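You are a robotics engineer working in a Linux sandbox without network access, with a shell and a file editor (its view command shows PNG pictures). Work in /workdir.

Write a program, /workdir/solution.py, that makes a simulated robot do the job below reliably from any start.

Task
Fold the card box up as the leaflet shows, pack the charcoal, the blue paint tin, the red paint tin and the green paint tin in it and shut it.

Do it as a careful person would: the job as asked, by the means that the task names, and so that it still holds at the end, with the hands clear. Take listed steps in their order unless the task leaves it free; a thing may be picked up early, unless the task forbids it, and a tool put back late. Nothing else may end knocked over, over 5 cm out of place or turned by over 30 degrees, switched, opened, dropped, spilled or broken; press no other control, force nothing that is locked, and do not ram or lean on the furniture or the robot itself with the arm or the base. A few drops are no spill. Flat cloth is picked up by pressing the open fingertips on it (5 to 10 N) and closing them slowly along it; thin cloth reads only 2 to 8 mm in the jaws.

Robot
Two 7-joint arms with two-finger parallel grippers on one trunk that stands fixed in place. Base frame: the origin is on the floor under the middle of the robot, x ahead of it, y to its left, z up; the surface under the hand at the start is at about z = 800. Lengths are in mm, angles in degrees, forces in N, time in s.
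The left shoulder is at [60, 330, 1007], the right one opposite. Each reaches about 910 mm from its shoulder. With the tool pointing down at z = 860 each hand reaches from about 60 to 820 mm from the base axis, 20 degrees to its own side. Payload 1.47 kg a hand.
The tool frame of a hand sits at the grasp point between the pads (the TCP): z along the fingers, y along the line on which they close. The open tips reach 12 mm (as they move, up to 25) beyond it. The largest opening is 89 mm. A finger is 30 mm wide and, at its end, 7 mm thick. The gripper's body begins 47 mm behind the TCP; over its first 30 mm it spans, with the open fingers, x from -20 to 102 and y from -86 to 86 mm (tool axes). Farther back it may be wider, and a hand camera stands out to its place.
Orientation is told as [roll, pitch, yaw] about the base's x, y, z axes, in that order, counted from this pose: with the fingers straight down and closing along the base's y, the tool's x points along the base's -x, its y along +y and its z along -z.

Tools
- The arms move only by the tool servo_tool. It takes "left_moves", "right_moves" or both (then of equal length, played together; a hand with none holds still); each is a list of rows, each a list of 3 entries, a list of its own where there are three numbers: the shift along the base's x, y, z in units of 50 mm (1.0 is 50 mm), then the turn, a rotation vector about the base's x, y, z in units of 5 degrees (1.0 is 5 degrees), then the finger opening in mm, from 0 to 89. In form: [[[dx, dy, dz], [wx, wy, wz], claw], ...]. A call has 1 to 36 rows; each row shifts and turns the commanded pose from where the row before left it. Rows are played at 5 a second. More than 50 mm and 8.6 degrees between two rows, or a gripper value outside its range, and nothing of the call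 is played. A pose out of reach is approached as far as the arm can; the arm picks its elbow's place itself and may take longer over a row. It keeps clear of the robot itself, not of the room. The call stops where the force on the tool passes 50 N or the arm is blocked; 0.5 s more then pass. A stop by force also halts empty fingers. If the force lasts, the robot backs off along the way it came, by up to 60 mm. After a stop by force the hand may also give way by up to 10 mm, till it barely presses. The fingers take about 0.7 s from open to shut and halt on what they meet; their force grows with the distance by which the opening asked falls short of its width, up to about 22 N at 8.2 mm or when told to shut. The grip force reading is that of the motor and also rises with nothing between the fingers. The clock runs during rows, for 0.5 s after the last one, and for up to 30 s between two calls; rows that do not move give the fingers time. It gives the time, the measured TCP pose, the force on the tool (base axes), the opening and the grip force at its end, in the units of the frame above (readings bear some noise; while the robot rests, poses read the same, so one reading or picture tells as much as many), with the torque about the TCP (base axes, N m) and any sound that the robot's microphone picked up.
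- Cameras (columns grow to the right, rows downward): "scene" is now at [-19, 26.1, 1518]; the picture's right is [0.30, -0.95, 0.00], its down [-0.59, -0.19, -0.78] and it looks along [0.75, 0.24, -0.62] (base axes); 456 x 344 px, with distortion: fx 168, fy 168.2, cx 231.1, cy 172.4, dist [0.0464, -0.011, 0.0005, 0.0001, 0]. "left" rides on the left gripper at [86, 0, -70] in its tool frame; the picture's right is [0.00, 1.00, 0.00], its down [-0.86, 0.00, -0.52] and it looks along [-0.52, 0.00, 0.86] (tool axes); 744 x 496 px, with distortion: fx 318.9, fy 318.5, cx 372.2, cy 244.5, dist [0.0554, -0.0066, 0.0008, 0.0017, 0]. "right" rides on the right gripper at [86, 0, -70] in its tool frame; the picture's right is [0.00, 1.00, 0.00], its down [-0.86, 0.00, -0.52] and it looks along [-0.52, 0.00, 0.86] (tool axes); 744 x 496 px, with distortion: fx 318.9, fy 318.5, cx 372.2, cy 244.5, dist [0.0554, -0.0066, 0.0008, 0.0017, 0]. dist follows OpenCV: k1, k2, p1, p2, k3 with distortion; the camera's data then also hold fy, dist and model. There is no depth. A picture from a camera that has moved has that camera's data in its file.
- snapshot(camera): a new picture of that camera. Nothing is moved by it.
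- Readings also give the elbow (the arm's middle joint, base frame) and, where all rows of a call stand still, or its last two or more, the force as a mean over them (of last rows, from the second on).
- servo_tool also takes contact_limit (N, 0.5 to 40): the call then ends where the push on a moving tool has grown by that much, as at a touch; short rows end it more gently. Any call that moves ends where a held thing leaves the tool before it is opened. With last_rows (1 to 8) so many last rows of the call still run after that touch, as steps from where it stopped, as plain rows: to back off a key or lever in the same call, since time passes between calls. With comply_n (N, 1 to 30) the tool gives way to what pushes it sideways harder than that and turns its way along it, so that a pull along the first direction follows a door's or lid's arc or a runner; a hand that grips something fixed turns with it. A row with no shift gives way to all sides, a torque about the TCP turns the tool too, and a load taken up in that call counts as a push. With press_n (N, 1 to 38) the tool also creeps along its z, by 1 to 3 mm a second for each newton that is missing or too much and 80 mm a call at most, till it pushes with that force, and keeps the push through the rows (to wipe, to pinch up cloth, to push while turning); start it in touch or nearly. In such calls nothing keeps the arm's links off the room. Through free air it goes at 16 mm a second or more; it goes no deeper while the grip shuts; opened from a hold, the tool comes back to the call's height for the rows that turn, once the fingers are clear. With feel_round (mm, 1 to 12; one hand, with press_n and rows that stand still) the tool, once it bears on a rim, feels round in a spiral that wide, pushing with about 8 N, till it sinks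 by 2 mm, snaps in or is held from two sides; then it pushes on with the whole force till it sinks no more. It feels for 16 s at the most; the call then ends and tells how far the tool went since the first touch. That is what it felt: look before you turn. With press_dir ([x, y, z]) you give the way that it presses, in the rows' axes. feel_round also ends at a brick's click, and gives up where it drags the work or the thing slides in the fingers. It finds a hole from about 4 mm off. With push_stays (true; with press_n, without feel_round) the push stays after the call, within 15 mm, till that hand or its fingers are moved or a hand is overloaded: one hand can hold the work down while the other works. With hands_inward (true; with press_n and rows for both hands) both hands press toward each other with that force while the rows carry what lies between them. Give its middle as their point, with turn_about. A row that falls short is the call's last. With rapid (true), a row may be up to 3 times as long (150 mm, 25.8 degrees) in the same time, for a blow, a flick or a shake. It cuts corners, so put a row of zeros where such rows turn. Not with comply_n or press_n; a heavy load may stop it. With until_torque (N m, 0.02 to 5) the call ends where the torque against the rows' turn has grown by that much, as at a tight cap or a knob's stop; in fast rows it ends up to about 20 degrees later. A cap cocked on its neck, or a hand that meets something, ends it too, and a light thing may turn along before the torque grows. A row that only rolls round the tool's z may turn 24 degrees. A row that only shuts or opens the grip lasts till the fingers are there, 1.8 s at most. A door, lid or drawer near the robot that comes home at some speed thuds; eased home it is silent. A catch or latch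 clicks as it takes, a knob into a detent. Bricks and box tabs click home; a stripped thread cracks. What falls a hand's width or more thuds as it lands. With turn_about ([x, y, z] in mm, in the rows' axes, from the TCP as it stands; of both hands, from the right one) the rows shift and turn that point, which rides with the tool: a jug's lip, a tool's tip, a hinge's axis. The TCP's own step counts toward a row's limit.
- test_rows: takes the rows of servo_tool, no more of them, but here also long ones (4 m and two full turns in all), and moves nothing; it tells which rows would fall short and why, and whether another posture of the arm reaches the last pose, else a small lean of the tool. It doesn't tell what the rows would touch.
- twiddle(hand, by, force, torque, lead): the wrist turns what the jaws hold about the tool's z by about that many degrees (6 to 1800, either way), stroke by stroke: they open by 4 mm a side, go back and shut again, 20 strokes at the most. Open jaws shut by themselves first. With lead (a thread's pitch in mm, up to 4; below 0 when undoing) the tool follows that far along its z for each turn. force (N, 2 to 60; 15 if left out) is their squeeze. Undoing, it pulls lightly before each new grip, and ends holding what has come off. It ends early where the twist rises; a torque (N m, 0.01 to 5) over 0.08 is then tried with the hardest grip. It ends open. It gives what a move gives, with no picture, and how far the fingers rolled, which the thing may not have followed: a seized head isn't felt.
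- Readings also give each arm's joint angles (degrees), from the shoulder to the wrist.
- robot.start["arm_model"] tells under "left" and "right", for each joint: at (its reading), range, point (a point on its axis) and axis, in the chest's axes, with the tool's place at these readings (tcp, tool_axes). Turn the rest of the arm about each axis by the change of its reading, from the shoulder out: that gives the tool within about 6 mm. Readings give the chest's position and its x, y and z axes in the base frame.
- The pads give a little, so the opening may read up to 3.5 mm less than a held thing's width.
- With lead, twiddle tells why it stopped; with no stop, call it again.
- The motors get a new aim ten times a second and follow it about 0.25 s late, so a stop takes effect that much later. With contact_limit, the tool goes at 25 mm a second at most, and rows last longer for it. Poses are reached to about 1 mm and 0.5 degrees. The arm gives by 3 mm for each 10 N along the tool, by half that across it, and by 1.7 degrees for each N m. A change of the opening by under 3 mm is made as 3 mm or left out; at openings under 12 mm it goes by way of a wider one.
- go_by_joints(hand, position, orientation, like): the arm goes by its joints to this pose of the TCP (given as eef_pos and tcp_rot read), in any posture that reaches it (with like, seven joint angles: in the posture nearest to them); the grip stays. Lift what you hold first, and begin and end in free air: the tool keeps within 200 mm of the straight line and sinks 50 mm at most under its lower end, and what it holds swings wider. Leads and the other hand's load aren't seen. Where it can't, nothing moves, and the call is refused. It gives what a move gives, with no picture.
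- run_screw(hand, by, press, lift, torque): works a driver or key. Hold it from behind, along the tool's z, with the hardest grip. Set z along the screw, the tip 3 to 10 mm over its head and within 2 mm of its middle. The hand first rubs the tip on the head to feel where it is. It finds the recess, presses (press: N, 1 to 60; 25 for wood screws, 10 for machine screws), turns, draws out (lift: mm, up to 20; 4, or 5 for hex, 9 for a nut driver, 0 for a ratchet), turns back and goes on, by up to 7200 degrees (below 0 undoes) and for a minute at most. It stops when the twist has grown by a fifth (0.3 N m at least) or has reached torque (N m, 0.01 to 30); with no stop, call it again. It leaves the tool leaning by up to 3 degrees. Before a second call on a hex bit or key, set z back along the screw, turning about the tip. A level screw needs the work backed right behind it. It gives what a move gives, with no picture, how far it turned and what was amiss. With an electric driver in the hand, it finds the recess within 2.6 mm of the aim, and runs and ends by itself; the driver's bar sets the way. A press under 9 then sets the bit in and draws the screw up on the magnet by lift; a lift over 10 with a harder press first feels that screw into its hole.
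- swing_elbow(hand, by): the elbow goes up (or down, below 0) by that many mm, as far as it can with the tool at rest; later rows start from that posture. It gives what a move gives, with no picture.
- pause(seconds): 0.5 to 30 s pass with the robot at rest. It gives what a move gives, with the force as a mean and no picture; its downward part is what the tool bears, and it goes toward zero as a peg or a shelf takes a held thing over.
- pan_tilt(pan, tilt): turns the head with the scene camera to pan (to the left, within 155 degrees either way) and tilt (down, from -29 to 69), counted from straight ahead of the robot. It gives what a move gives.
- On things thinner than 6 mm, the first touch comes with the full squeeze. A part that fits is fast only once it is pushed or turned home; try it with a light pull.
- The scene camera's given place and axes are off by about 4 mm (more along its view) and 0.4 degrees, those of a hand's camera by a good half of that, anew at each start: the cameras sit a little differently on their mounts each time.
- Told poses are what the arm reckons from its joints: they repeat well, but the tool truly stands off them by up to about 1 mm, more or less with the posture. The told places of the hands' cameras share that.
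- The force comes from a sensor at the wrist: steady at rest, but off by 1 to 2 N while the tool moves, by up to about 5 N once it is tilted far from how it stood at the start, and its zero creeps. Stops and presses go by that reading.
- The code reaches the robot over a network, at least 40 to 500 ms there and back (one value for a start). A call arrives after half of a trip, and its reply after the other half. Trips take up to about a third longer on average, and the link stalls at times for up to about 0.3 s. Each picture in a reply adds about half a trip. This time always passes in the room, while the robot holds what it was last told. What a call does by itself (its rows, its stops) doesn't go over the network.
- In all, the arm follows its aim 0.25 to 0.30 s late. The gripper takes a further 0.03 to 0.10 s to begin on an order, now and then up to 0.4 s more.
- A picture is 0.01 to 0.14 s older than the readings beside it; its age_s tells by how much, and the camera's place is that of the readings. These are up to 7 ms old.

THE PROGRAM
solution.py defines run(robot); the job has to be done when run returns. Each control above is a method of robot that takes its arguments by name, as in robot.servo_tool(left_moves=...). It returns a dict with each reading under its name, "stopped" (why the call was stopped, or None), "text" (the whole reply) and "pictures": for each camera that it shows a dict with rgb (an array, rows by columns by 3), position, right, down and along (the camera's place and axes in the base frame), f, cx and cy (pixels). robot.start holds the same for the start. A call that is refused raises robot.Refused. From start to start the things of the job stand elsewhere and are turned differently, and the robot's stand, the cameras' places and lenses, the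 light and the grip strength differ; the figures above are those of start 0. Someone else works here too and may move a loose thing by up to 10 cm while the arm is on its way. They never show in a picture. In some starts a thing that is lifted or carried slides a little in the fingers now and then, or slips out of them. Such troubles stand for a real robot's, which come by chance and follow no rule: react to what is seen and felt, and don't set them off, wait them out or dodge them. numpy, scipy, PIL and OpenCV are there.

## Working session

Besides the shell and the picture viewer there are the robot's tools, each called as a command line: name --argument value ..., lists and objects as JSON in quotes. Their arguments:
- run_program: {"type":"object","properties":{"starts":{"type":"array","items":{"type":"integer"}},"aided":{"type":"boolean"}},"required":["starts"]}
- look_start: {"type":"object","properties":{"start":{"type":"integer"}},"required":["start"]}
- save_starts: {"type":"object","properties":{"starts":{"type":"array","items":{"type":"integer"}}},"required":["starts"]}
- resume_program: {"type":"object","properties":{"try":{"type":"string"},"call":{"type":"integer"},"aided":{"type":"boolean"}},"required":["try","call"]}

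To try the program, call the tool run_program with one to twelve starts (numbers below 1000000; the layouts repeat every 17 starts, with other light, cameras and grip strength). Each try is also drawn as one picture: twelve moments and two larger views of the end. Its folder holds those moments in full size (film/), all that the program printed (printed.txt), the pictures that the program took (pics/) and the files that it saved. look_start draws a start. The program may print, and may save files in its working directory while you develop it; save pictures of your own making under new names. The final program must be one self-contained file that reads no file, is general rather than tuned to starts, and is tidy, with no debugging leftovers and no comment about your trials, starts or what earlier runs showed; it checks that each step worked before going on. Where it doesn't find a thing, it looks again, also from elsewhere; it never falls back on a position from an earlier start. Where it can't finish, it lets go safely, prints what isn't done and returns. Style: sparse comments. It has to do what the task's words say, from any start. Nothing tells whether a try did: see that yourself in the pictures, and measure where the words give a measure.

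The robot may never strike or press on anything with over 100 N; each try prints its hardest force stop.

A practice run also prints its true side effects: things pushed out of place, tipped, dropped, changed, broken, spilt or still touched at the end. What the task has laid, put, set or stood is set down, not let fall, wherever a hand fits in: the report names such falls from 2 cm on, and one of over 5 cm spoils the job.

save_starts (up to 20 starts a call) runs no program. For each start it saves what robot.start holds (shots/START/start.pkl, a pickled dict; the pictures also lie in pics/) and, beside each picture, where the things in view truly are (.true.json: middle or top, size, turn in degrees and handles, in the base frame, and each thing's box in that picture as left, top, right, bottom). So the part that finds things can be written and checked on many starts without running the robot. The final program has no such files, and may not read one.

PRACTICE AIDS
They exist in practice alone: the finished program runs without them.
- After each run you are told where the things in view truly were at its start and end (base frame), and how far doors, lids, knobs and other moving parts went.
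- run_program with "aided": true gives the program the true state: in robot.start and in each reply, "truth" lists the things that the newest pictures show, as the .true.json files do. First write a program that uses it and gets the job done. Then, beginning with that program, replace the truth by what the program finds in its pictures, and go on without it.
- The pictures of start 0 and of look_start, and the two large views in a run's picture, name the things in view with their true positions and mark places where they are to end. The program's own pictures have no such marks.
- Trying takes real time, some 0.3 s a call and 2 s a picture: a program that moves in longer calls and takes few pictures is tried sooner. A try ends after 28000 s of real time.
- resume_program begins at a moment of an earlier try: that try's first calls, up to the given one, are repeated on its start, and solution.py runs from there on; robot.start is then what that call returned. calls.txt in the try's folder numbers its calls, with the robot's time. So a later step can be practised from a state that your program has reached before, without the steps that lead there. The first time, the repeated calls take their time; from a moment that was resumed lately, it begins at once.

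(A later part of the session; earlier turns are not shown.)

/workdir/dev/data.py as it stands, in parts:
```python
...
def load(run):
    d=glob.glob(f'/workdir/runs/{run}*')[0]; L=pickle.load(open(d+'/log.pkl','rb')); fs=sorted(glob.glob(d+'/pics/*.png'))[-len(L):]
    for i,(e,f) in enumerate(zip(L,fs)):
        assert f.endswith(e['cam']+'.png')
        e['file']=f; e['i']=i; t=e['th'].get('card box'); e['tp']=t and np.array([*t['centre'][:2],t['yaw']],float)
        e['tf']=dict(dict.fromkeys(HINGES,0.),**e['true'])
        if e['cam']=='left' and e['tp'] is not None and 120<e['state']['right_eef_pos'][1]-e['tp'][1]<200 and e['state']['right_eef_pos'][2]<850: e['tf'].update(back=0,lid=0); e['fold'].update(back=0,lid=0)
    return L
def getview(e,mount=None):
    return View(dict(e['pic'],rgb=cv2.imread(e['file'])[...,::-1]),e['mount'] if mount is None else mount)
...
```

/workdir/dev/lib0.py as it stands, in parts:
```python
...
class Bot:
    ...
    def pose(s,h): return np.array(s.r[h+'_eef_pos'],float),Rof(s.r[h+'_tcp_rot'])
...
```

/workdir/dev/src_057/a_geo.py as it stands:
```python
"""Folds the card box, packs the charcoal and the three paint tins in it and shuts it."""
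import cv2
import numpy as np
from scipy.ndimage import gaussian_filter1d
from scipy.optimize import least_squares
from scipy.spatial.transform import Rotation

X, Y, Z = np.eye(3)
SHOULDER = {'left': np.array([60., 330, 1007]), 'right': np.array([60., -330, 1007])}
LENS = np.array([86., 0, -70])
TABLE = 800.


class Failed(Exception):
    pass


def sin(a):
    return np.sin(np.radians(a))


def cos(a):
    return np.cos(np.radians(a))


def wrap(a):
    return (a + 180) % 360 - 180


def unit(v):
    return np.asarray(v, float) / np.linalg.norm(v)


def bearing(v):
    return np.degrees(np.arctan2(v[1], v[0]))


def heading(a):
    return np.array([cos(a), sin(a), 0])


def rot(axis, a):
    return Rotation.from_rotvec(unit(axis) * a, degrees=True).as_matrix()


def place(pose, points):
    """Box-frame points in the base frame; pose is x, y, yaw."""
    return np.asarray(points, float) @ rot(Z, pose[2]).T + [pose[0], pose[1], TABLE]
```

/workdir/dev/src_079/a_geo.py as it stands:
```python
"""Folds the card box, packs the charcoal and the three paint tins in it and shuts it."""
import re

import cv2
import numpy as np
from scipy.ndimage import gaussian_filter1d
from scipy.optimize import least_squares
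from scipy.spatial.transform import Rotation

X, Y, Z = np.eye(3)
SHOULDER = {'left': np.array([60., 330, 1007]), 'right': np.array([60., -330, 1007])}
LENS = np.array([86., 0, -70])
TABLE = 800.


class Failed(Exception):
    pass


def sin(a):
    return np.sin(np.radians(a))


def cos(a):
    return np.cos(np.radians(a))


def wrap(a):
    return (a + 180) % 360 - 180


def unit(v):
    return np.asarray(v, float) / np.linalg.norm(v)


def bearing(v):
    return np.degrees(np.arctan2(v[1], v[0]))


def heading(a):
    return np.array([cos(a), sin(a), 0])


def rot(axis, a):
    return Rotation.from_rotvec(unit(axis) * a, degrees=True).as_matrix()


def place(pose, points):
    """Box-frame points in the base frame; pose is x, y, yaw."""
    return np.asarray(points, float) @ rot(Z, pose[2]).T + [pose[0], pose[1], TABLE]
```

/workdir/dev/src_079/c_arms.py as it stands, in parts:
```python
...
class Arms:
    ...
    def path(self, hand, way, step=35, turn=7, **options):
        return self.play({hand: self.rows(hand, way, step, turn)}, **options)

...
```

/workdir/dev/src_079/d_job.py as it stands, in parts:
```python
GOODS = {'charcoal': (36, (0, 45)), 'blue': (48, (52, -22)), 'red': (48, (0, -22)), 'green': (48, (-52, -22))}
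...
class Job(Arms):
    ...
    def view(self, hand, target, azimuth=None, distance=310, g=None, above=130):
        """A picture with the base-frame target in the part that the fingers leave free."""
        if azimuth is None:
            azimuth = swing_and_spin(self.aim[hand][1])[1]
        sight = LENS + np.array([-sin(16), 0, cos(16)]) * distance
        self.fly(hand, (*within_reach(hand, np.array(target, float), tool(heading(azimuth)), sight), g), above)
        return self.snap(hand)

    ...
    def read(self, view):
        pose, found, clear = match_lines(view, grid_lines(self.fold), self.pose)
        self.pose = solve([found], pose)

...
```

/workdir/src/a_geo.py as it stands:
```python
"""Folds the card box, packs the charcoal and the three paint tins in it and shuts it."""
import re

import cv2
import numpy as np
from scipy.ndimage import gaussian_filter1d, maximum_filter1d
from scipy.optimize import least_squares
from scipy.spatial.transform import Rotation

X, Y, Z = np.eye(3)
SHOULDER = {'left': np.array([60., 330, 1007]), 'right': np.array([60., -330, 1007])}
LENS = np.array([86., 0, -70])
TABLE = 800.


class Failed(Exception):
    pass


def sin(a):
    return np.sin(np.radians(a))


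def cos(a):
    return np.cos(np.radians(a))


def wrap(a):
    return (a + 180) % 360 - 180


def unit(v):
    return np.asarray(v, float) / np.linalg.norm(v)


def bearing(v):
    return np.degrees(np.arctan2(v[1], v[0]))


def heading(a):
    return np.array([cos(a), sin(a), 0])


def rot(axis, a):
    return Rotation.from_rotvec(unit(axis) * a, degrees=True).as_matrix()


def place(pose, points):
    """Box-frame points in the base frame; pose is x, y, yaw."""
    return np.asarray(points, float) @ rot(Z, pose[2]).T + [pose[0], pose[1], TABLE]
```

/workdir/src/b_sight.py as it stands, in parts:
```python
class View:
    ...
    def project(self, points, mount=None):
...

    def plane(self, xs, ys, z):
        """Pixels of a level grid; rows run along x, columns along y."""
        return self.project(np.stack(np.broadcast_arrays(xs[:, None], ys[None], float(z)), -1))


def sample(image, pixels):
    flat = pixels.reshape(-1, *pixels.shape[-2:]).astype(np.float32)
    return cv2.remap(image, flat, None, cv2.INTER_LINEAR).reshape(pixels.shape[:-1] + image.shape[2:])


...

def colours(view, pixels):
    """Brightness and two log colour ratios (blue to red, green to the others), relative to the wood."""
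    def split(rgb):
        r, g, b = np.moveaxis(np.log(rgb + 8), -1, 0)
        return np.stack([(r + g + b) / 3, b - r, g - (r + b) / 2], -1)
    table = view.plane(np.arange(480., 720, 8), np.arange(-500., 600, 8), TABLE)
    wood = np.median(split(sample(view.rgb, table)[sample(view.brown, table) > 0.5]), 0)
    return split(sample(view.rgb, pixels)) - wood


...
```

View /workdir/dev/s.png

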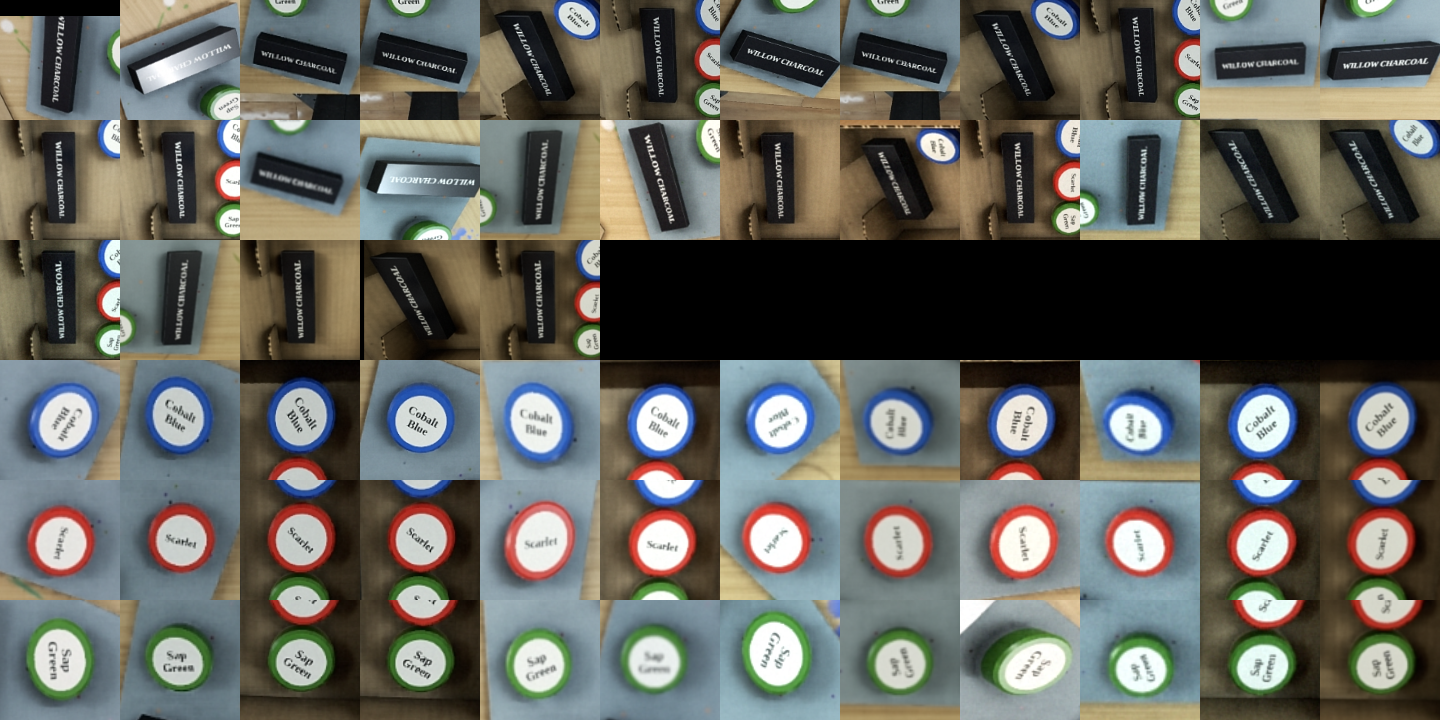

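```bash
cd /workdir; python3 - <<'E'
p='/workdir/src/b_sight.py'; s=open(p).read()
a=s.index('def colours(view')
s=s[:a]+'''def colours(view):
    """Brightness and two log colour ratios (blue to red, green to the others), relative to wood and card."""
    r, g, b = np.moveaxis(np.log(cv2.GaussianBlur(view.rgb, (0, 0), 0.7) + 8), -1, 0)
    split = np.dstack([(r + g + b) / 3, b - r, g - (r + b) / 2]).astype(np.float32)
    wood = split[:280][view.brown[:280] > 0.5]
    return split - np.median(wood[wood[:, 0] >= np.median(wood[:, 0])], 0) if len(wood) else split * 0


def find_board(view):
    """Corners of the blue-grey board that the goods lie on."""
    xs, ys = np.arange(200., 900, 2), np.arange(-600., 400, 2)
    light, blue, _ = np.moveaxis(cv2.GaussianBlur(sample(colours(view), view.plane(xs, ys, TABLE + 9)), (0, 0), 1), -1, 0)
    mask = ((blue > 0.32) & (blue < 0.9) & (light > -0.85) & (light < 0.04)).astype(np.uint8)
    _, labels, stats, _ = cv2.connectedComponentsWithStats(cv2.morphologyEx(mask, cv2.MORPH_OPEN, np.ones((3, 3), np.uint8)))
    for k in 1 + np.argsort(-stats[1:, 4])[:3]:
        box = cv2.minAreaRect((np.argwhere(labels == k) * 2. + [xs[0], ys[0]]).astype(np.float32))
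        if 135 < min(box[1]) < 175 and 255 < max(box[1]) < 305:
            return cv2.boxPoints(box).astype(float)


ROUND = np.array([heading(a) for a in range(0, 360, 15)])
TIN = np.concatenate([ROUND * 24 + Z * z for z in (-9.5, 9.5)] + [ROUND * 22 + Z * z for z in (-10.5, 10.5)])
STICKS = np.mgrid[-1:2:2, -1:2:2, -1:2:2].reshape(3, -1).T * [55, 18, 10.]


class Thing:
    """A tin or the charcoal, fitted to its outlines in one or more pictures."""

    def __init__(self, name, sightings, start, support):
        shape = STICKS if name == 'charcoal' else TIN
        turn = lambda p: Rotation.from_rotvec([*p[3:5], 0], degrees=True).as_matrix() @ rot(Z, p[5])

        def outline_misses(p):
            points = shape @ turn(p).T + p[:3]
            return np.concatenate([((view.project(points) @ ROUND[:, :2].T).max(0) - reach) * ((p[:3] - view.eye) @ view.axes[2])
                                   / view.data['f'] + p[6] for view, reach in sightings])

        def misses(p):
            gap = (shape @ turn(p)[2]).min() + p[2] - support(p[:2])
            return np.r_[outline_misses(p), gap / 1.5, p[3:5] / 6, (p[5] - start[5]) / 500, p[6] * 3]
        fit = least_squares(misses, np.r_[start, 0], loss='soft_l1', f_scale=0.7, x_scale=[1, 1, 1, 3, 3, 3, 1], max_nfev=40)
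        self.sightings, self.numbers, self.cost, self.miss = sightings, fit.x[:6], fit.cost, np.sqrt(np.mean(outline_misses(fit.x) ** 2))
        self.centre, self.axes = fit.x[:3], turn(fit.x)
        self.points = shape @ self.axes.T + self.centre
        self.tilt = np.degrees(np.arccos(abs(self.axes[2, 2])))


def see_thing(view, name, support, earlier=None):
    """The best fit among the blobs of the thing's colour; an earlier sighting is joined in if the thing has stayed."""
    light, blue, green = np.moveaxis(colours(view), -1, 0)
    mask = {'charcoal': (light < -1.05) & (blue > 0.36), 'blue': blue > 1.3, 'red': (green < -0.33) & (blue < 0.3), 'green': green > 0.26}[name]
    mask = binary_fill_holes(cv2.morphologyEx(mask.astype(np.uint8), cv2.MORPH_CLOSE, np.ones((3, 3), np.uint8))).astype(np.uint8)
    mask = cv2.morphologyEx(mask, cv2.MORPH_OPEN, cv2.getStructuringElement(cv2.MORPH_ELLIPSE, (9, 9)))
    fits = []
    for outline in cv2.findContours(mask, cv2.RETR_EXTERNAL, cv2.CHAIN_APPROX_NONE)[0]:
        rim = view.on_plane(outline[:, 0], TABLE + 16)
        if not np.all(np.abs(rim[:, :2] - [580, 0]) < [330, 750]):
            continue
        middle, sides, turn = cv2.minAreaRect(rim[:, :2].astype(np.float32))
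        area = cv2.contourArea(rim[:, :2].astype(np.float32))
        if not (2200 < area < 9000 if name == 'charcoal' else 850 < area < 4200):
            continue
        sighting, turn = (view, (outline[:, 0] @ ROUND[:, :2].T).max(0) + 0.5), turn + 90 * (sides[1] > sides[0])
        fits.append(Thing(name, [sighting], np.r_[middle, support(middle) + 10, 0, 0, turn], support))
        if fits[-1].miss > 1:
            tilts = [heading(turn)[:2] * 90] if name == 'charcoal' else ROUND[::6, :2] * 60
            fits += [Thing(name, [sighting], np.r_[middle, support(middle) + 22, tilt, turn], support) for tilt in tilts]
    fits = [fit for fit in fits if fit.miss < 1.7]
    if earlier:
        joint = [Thing(name, earlier.sightings[-1:] + fit.sightings, start.numbers, support) for fit in fits for start in (fit, earlier)
                 if np.linalg.norm(fit.centre - earlier.centre) < 30]
        fits = [fit for fit in joint if fit.miss < 1.5] or fits
    return min(fits, key=lambda fit: fit.cost, default=None)


'''
s=s.replace('''    def plane(self, xs, ys, z):''','''    def on_plane(self, pixels, z):
        """Where the pixels' rays meet a level plane."""
        c = self.data
        lens = np.array([[c['f'], 0, c['cx']], [0, c['fy'], c['cy']], [0, 0, 1]])
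        flat = cv2.undistortPoints(pixels.astype(float)[:, None], lens, np.array(c['dist'], float))[:, 0]
        rays = np.c_[flat, np.ones(len(flat))] @ self.axes
        return self.eye + rays * (z - self.eye[2]) / np.minimum(rays[:, 2:], -1e-3)

    def plane(self, xs, ys, z):''')
open(p,'w').write(s)
p='/workdir/src/a_geo.py'; s=open(p).read()
s=s.replace('import gaussian_filter1d','import binary_fill_holes, gaussian_filter1d'); open(p,'w').write(s)
E
cat > dev/g2.py <<'E'
import sys,time; sys.path.insert(0,'dev')
from data import *
from multiprocessing import Pool
cv2.setNumThreads(1)
def one(run):
    out=[]; L=load(run); b=[e['th']['goods board'] for e in L if 'goods board' in e['th']]
    if not b: return out
    b=b[-1]; board=place([*b['centre'][:2],b['yaw']],[[75,140,0],[-75,140,0],[-75,-140,0],[75,-140,0]])[:,:2]
    for e in L:
        if e['cam']!='right' or not(e['i']==5 or e['tf']['back']>20) or e['tf']['lid']>30: continue
        v=getview(e)
        if e['i']==5:
            f=find_board(v); print(run,'board',None if f is None else np.linalg.norm(f[:,None]-board,axis=2).min(1))
        def support(xy):
            if cv2.pointPolygonTest(board.astype(np.float32),tuple(map(float,xy)),False)>0: return 809
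            return 803 if np.all(np.abs(xy-e['tp'][:2])<[92,82]) else 800
        for name in GOODS:
            n=name if name=='charcoal' else name+' paint tin'
            t=time.time(); th=see_thing(v,name,support); t=time.time()-t
            tr=e['now'].get(n) or e['th'].get(n)
            if tr is None: continue
            p=v.project(np.array(tr['centre'],float)); inview=50<p[0]<694 and 35<p[1]<270 and n in e['now']
            out.append((run,e['i'],name,inview,th and th.centre-tr['centre'],th and (round(th.miss,2),round(th.tilt),round(wrap(2*(bearing(th.axes[:,0])-tr['yaw']))/2,1) if name=='charcoal' else 0),t,p))
    return out
with Pool(2) as P: R=sum(P.map(one,sys.argv[1:] or ['059_start3','059_start6','059_start8','059_start10','079_start1','079_start7','079_start10']),[])
for run,i,name,inview,err,q,t,p in R:
    if (err is None and inview) or (err is not None and (np.abs(err).max()>3.5 or q[1]>10 or abs(q[2])>3)): print(run,i,name,inview,err,q,p.round())
for name in GOODS:
    E=np.array([[*r[4],*r[5]] for r in R if r[2]==name and r[3] and r[4] is not None]); print(name,len(E),np.median(E,0),np.percentile(np.abs(E),90,0))
print(np.mean([r[6] for r in R]))
E
python3 dev/g2.py
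```

```text
079_start7 board [1.  1.  2.2 2.2]
059_start6 board [4.5 3.1 3.8 5.3]
059_start8 board [ 2.9 11.5 11.9  3.9]
059_start10 board [2.4 2.9 1.9 1.6]
079_start1 board [ 2.7  0.6 12.8 12.7]
079_start10 board [3.  3.5 3.8 2. ]
059_start3 42 charcoal True [2.6 1.6 4.1] (np.float64(0.96), 5, np.float64(2.6)) [373. 249.]
059_start3 42 green True [-0.2 -0.5  5.7] (np.float64(0.37), 15, 0) [338. 185.]
059_start3 43 charcoal True [-153.2  -60.6   21.8] (np.float64(1.25), 27, np.float64(4.4)) [342. 162.]
059_start3 44 charcoal True None None [167. 238.]
059_start3 44 green True [-0.3 -0.5  5.5] (np.float64(0.43), 15, 0) [337. 186.]
059_start3 45 green False [-0.2 -0.1  3.9] (np.float64(0.44), 11, 0) [372. 309.]
059_start3 46 charcoal True [-137.8  -63.5   39.2] (np.float64(0.59), 85, np.float64(12.9)) [343. 164.]
059_start3 47 charcoal True None None [169. 237.]
059_start3 47 blue True None None [220. 193.]
059_start3 47 green True [-0.1 -0.4  5.3] (np.float64(0.48), 14, 0) [340. 186.]
059_start3 48 blue True None None [124. 250.]
059_start3 49 charcoal True [-2.6 -1.6 -4.1] (np.float64(1.65), 4, np.float64(-2.8)) [343. 163.]
059_start3 49 red True [ 0.1 -0.6  4.2] (np.float64(0.45), 11, 0) [417. 161.]
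059_start3 50 charcoal True None None [169. 238.]
059_start3 50 blue True None None [219. 193.]
059_start3 50 red True None None [229. 236.]
059_start3 50 green True [ 0.  -0.5  5.7] (np.float64(0.4), 15, 0) [339. 186.]
059_start3 51 charcoal True None None [120. 241.]
059_start3 51 blue True None None [190. 175.]
059_start3 52 charcoal True [-138.1  -62.9   39.1] (np.float64(0.53), 86, np.float64(11.9)) [341. 163.]
059_start3 52 red True [-0.3 -0.8  4.2] (np.float64(0.43), 10, 0) [415. 160.]
059_start3 52 green True [-0.6 -0.5  6.6] (np.float64(0.62), 18, 0) [413. 214.]
059_start6 5 charcoal True [ 2.8  4.2 -0.6] (np.float64(0.89), 0, np.float64(1.0)) [372. 218.]
059_start6 5 red True [1.8 5.  3.4] (np.float64(0.44), 7, 0) [445. 118.]
059_start6 5 green True [2.  4.4 4.3] (np.float64(0.36), 11, 0) [365. 151.]
059_start8 5 blue True [2.1 0.9 4.2] (np.float64(0.49), 11, 0) [409. 147.]
059_start8 5 red True [2.6 0.9 4.4] (np.float64(0.27), 10, 0) [326. 147.]
059_start10 5 green True [0.5 0.5 4.7] (np.float64(0.32), 12, 0) [383. 181.]
079_start1 35 charcoal False [-349.3  155.3   26.2] (np.float64(0.99), 41, np.float64(-15.5)) [619. -48.]
079_start1 36 blue True None None [481.  99.]
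079_start1 36 red True [0.8 0.8 5.3] (np.float64(0.34), 14, 0) [415. 184.]
079_start1 37 charcoal True [-3.3  1.2 -5.6] (np.float64(0.9), 1, np.float64(-0.6)) [349. 162.]
079_start1 38 blue True None None [481.  98.]
079_start1 38 red True [0.7 1.2 5.1] (np.float64(0.39), 13, 0) [414. 183.]
079_start1 39 red True [-0.2 -0.6  3.7] (np.float64(0.45), 10, 0) [309. 259.]
079_start1 40 charcoal True [-3.3  1.7 -6. ] (np.float64(0.98), 2, np.float64(-0.4)) [349. 164.]
079_start1 41 blue True None None [184. 238.]
079_start1 41 red True [0.8 1.  5.3] (np.float64(0.4), 14, 0) [415. 184.]
079_start1 43 charcoal True [ -5.    1.7 -13.4] (np.float64(0.81), 1, np.float64(-0.3)) [349. 164.]
079_start1 43 red True [1.1 0.7 5.2] (np.float64(0.53), 14, 0) [421. 163.]
079_start1 44 blue True None None [182. 237.]
079_start1 46 charcoal True [-3.2  1.4 -6.7] (np.float64(0.87), 0, np.float64(0.1)) [349. 163.]
079_start1 46 red True [0.6 0.9 5. ] (np.float64(0.42), 13, 0) [422. 163.]
079_start1 46 green True [ 0.6 -0.1  6.8] (np.float64(0.73), 19, 0) [416. 214.]
079_start7 5 blue True None None [262. 213.]
079_start7 5 green True [-1.8 -0.9  6. ] (np.float64(0.51), 16, 0) [360. 212.]
079_start7 34 green False [ 3.4 16.2  9.2] (np.float64(1.56), 28, 0) [712. 175.]
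079_start7 35 green True [1.  0.8 6.3] (np.float64(0.44), 17, 0) [399. 195.]
079_start7 36 charcoal True [-2.2 -0.7 -5. ] (np.float64(0.89), 0, np.float64(-0.5)) [343. 161.]
079_start7 36 green False [ 3.3 17.7  9.9] (np.float64(1.58), 30, 0) [709. 172.]
079_start7 37 charcoal True [ 0.2 -0.7  0.3] (np.float64(1.22), 5, np.float64(-5.4)) [ 79. 178.]
079_start7 38 charcoal True None None [ 74. 136.]
079_start7 38 blue True [ 0.3 -0.4  3.6] (np.float64(0.47), 10, 0) [371. 161.]
079_start7 39 charcoal True [-2.  -1.  -4.4] (np.float64(0.96), 2, np.float64(-1.3)) [344. 162.]
079_start7 39 green False [ 3.2 17.1  9.5] (np.float64(1.68), 29, 0) [711. 173.]
079_start7 40 charcoal True None None [ 81. 180.]
079_start7 40 blue True None None [130. 124.]
079_start7 41 blue True [0.  0.1 4.5] (np.float64(0.99), 15, 0) [100. 164.]
079_start7 42 charcoal True [-2.  -0.5 -5.3] (np.float64(0.92), 1, np.float64(-1.3)) [344. 163.]
079_start7 42 red True [0.3 0.1 5.2] (np.float64(0.5), 13, 0) [422. 161.]
079_start7 42 green False [ 3.4 17.8  9.7] (np.float64(1.64), 30, 0) [711. 174.]
079_start7 43 charcoal True [ 1.1 -5.8  5. ] (np.float64(1.4), 8, np.float64(-9.8)) [ 82. 179.]
079_start7 43 blue True None None [132. 124.]
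079_start7 45 red True [0.1 0.  5.1] (np.float64(0.37), 13, 0) [421. 161.]
079_start7 45 green True [ 0.2 -0.6  6.4] (np.float64(0.7), 17, 0) [416. 215.]
079_start10 5 blue True None None [278. 177.]
079_start10 37 charcoal True [0.3 2.6 4.6] (np.float64(0.79), 7, np.float64(1.5)) [477. 165.]
079_start10 37 blue True None None [275. 194.]
079_start10 38 charcoal True [-2.1  0.4 -4.7] (np.float64(1.34), 4, np.float64(-2.2)) [343. 160.]
079_start10 39 charcoal False [-128.  -235.5   26.7] (np.float64(1.32), 77, np.float64(-26.8)) [ 35. 239.]
079_start10 39 blue True None None [273. 191.]
079_start10 41 charcoal True [-2.5  0.7 -6.7] (np.float64(1.09), 3, np.float64(-1.7)) [343. 161.]
079_start10 41 blue True [-0.3  0.2  3.6] (np.float64(0.78), 10, 0) [593.  90.]
079_start10 42 blue True None None [211. 195.]
079_start10 43 charcoal True [ -6.7  11.3 -13. ] (np.float64(1.1), 5, np.float64(-0.7)) [ 94. 236.]
079_start10 43 blue True [ 0.2 -1.1  3. ] (np.float64(0.91), 11, 0) [369. 163.]
079_start10 44 charcoal True [-2.5  1.1 -4.4] (np.float64(1.43), 3, np.float64(-1.4)) [345. 161.]
079_start10 45 blue True None None [ 80. 200.]
079_start10 47 charcoal True [-2.9  0.9 -5.4] (np.float64(0.96), 5, np.float64(-1.0)) [344. 160.]
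079_start10 47 red True [ 0.9 -0.3  4.4] (np.float64(0.55), 11, 0) [419. 161.]
079_start10 48 blue True None None [ 77. 198.]
079_start10 48 red True None None [100. 240.]
079_start10 50 red True [ 0.9 -0.1  4.6] (np.float64(0.62), 11, 0) [418. 162.]
079_start10 50 green True [ 0.8 -0.4  7.2] (np.float64(0.63), 20, 0) [413. 214.]
charcoal 30 [-2.1  0.2 -2.8  0.9  3.  -0.5] [19.8 16.3 14.2  1.4  9.9  5.8]
blue 27 [-0.3 -0.2  2.7  0.4  6.   0. ] [ 1.3  1.1  3.6  0.7 10.4  0. ]
red 38 [ 0.  -0.1  2.8  0.3  8.   0. ] [ 1.5  1.1  5.1  0.5 13.   0. ]
green 42 [-0.6 -0.1  3.3  0.5  9.   0. ] [ 2.   1.   6.2  0.7 16.9  0. ]
0.0477683941523234
```

```bash
cd /workdir; cat > dev/g3.py <<'E'
import sys; sys.path.insert(0,'dev')
from data import *
ims=[]
for run,i,name in (('059_start3',42,'green'),('079_start1',36,'blue'),('079_start7',5,'blue'),('079_start7',41,'blue'),('059_start3',43,'charcoal'),('079_start1',43,'charcoal'),('079_start10',43,'charcoal'),('059_start3',42,'charcoal')):
    e=load(run)[i]; v=getview(e); t=e['now'][name if name=='charcoal' else name+' paint tin']; c=np.array(t['centre'],float); p=v.project(c)
    s=v.data['f']/((c-v.eye)@v.axes[2])*(75 if name=='charcoal' else 40); k=120/s
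    M=np.array([[k,0,120-k*p[0]],[0,k,120-k*p[1]]]); C=colours(v)
    w=lambda im:cv2.warpAffine(im.astype(np.float32),M,(240,240),flags=cv2.INTER_CUBIC)
    a=np.clip(w(v.rgb[...,::-1]),0,255).astype(np.uint8)
    for q in v.project((STICKS if name=='charcoal' else TIN[:48])@rot(Z,t['yaw']).T+c): cv2.circle(a,tuple(np.round(M@np.r_[q,1]).astype(int)),1,(0,255,255),-1)
    cm=lambda im,lo,hi:cv2.applyColorMap(np.clip((w(im)-lo)/(hi-lo)*255,0,255).astype(np.uint8),cv2.COLORMAP_JET)
    ims.append(np.hstack([a,cm(C[...,0],-2,0) if name=='charcoal' else cm(C[...,2],-.5,.5),cm(C[...,1],0,1 if name=='charcoal' else 2)]))
cv2.imwrite('dev/s.png',np.hstack([np.vstack(ims[:4]),np.vstack(ims[4:])]))
E
python3 dev/g3.py
```

```text
(no output)
```

View /workdir/dev/s.png

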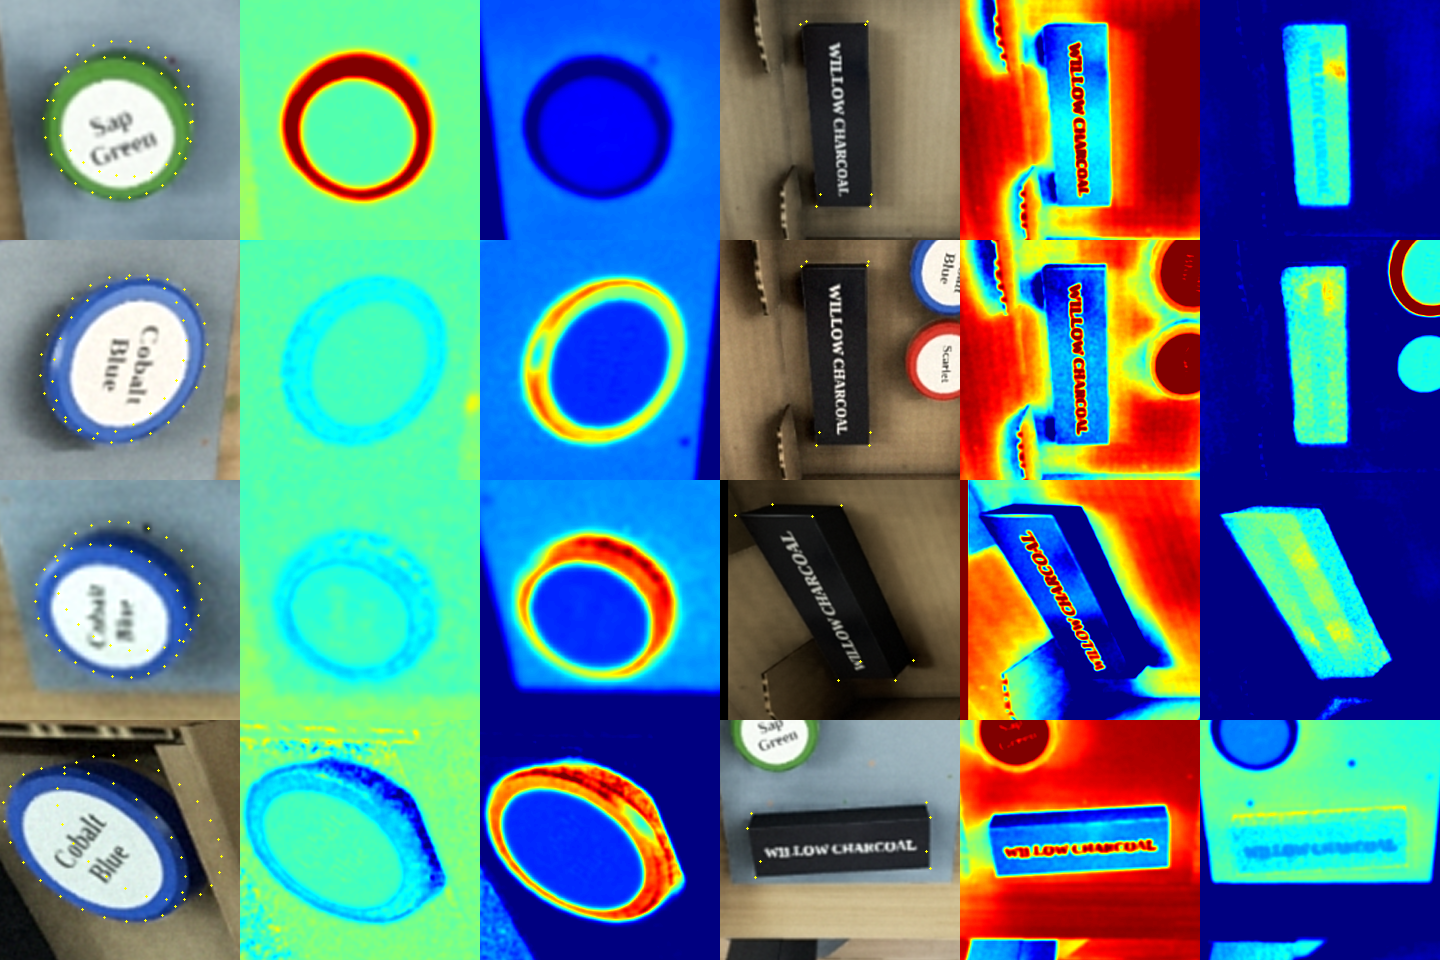

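```bash
cd /workdir; python3 - <<'E'
p='/workdir/src/b_sight.py'; s=open(p).read()
a=s.index('ROUND = np.array')
s=s[:a]+'''ROUND = np.array([heading(a) for a in range(0, 360, 15)])
TIN = np.concatenate([ROUND * r + Z * z for r, z in ((23, 10.5), (24, 9), (24, 3), (22, -8), (10, -10.5))])
STICKS = np.mgrid[-1:2:2, -1:2:2, -1:2:2].reshape(3, -1).T * [54.5, 18, 10.]


class Thing:
    """A tin or the charcoal fitted to its outlines: lying flat on the given height, or else in any pose."""

    def __init__(self, name, sightings, start, flat_on=None):
        shape = STICKS if name == 'charcoal' else TIN
        turn = lambda p: Rotation.from_rotvec([*p[3:5], 0], degrees=True).as_matrix() @ rot(Z, p[5])
        full = lambda p: p if flat_on is None else np.r_[p[:2], flat_on + shape[:, 2].max(), 0, 0, p[5:]]

        def misses(p):
            own = full(p)
            points = shape @ turn(own).T + own[:3]
            out = [((view.project(points) @ ROUND[:, :2].T).max(0) - reach) * ((own[:3] - view.eye) @ view.axes[2]) / view.data['f'] + p[6]
                   for view, reach in sightings]
            return np.concatenate(out + [(p - np.r_[start, 0]) * [0, 0, 0.1, 0.01, 0.01, 0.002, 5]])
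        fit = least_squares(misses, np.r_[start, 0], loss='soft_l1', f_scale=0.7, x_scale=[1, 1, 1, 3, 3, 3, 1], max_nfev=30)
        self.sightings, self.numbers, self.miss = sightings, full(fit.x)[:6], np.sqrt(np.mean(fit.fun[:-7] ** 2))
        self.centre, self.axes = self.numbers[:3], turn(self.numbers)
        self.points = shape @ self.axes.T + self.centre
        self.sure = flat_on is not None or len(sightings) > 1


def outlines(view, name):
    """Outlines of the whole blobs that have the thing's colour."""
    light, blue, green = np.moveaxis(colours(view), -1, 0)
    mask = {'charcoal': (light < -1) & (blue > 0.22), 'blue': (blue > 0.95) & (green < 0),
            'red': (green < -0.3) & (blue < 0.2), 'green': green > 0.2}[name].astype(np.uint8)
    mask = binary_fill_holes(cv2.morphologyEx(mask, cv2.MORPH_CLOSE, np.ones((3, 3), np.uint8))).astype(np.uint8)
    core = cv2.morphologyEx(mask, cv2.MORPH_OPEN, cv2.getStructuringElement(cv2.MORPH_ELLIPSE, (11, 11)))
    found = cv2.findContours(mask & cv2.dilate(core, np.ones((5, 5), np.uint8)), cv2.RETR_EXTERNAL, cv2.CHAIN_APPROX_NONE)[0]
    return [o[:, 0] for o in found if o.min() > 0 and np.all(o.max(0) < np.array(mask.shape[::-1]) - 1)]


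def see_thing(view, name, support, edge, earlier=None):
    """The thing as it fits best. One that does not lie flat is only sure once a second picture bears it out."""
    flat, odd = [], []
    for outline in outlines(view, name):
        rim = view.on_plane(outline, TABLE + 20)[:, :2].astype(np.float32)
        (middle, sides, turn), area = cv2.minAreaRect(rim), cv2.contourArea(rim)
        if not (edge < middle[0] < edge + 420 and abs(middle[1]) < 750 and (1900 < area < 9000 if name == 'charcoal' else 800 < area < 4200)):
            continue
        seen, turn = [(view, (outline @ ROUND[:, :2].T).max(0) + 0.5)], turn + 90 * (sides[1] > sides[0])
        flat.append(Thing(name, seen, np.r_[middle, TABLE + 20, 0, 0, turn], support(middle)))
        if flat[-1].miss > 1.4:
            tilts = [heading(turn) * 90, heading(turn + 90)] if name == 'charcoal' else ROUND[::6] * 55
            if earlier and np.linalg.norm(earlier.centre[:2] - middle) < 40:
                seen = earlier.sightings[-1:] + seen
            odd += [Thing(name, seen, np.r_[middle, TABLE + 25, tilt[:2], turn]) for tilt in tilts]
    fits = [fit for fit in flat if fit.miss <= 1.4] or [fit for fit in odd if fit.miss < 1.8 and TABLE < fit.centre[2] < TABLE + 75]
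    return min(fits, key=lambda fit: fit.miss, default=None)


'''
open(p,'w').write(s)
p='/workdir/dev/g2.py'; s=open(p).read()
s=s.replace("see_thing(v,name,support)","see_thing(v,name,support,EDGE[int(run.split('start')[1])%17])").replace("round(th.miss,2),round(th.tilt)","round(float(th.miss),2),int(not th.sure)").replace("q[1]>10","q[1]").replace("np.abs(err).max()>3.5","np.abs(err).max()>2.5")
s=s.replace("def one","EDGE=[320,420,320,470,320,320,270,270,370,420,470,420,320,420,370,370,420]\ndef one").replace("print(run,i,name,inview,err,q,p.round())","print(run,i,name,inview,err,q and np.array(q),p.round())")
s=s.replace("inview=50<p[0]<694","inview=np.linalg.norm((v.eye-tr['centre'])[:2])<200 and 50<p[0]<694").replace("if e['i']==5:\n            f=","if 0:\n            f=")
open(p,'w').write(s)
E
python3 dev/g2.py
```

```text
059_start3 42 blue True None None [326.  37.]
059_start3 44 blue True None None [325.  38.]
059_start3 48 blue False [-11.4  15.9 -12.4] [1.6 1.  0. ] [124. 250.]
059_start6 5 charcoal True [3.  4.4 0. ] [0.8 0.  1. ] [372. 218.]
059_start6 5 red True [2.  5.  0.5] [0.4 0.  0. ] [445. 118.]
059_start6 5 green True [1.9 4.4 0.5] [0.4 0.  0. ] [365. 151.]
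059_start8 5 red True [2.6 1.4 0.5] [0.4 0.  0. ] [326. 147.]
059_start8 5 green True [3.2 1.5 0.5] [0.3 0.  0. ] [331.  48.]
079_start1 5 charcoal True [-2.3 -2.8  0. ] [ 0.4  0.  -0.1] [280.  75.]
079_start1 42 green True None None [253.  54.]
079_start7 5 green True [-2.5 -0.8  0.5] [0.5 0.  0. ] [360. 212.]
079_start7 34 green False [ -5.1  -8.  -17.7] [1.5 1.  0. ] [712. 175.]
079_start7 38 charcoal True None None [ 74. 136.]
079_start7 39 green False [ -5.5  -7.7 -17.5] [1.5 1.  0. ] [711. 173.]
079_start7 42 green False [ -5.7  -7.8 -17.4] [1.5 1.  0. ] [711. 174.]
079_start10 43 green True None None [681. 159.]
079_start10 48 blue False [ 1.2 -0.2  2.5] [1.5 1.  0. ] [ 77. 198.]
079_start10 48 red False [ 3.7 -2.1  5.4] [1.6 1.  0. ] [100. 240.]
charcoal 26 [-0.5  0.4  0.   0.6  0.  -0.1] [1.8 1.9 0.  0.7 0.  0.6]
blue 31 [-0.3 -0.1  0.5  0.4  0.   0. ] [1.2 1.1 0.5 0.6 0.  0. ]
red 34 [ 0.1 -0.2  0.5  0.4  0.   0. ] [0.9 1.  0.5 0.6 0.  0. ]
green 40 [-0.7  0.1  0.5  0.4  0.   0. ] [1.7 1.  0.5 0.6 0.  0. ]
0.03410116517752932
```

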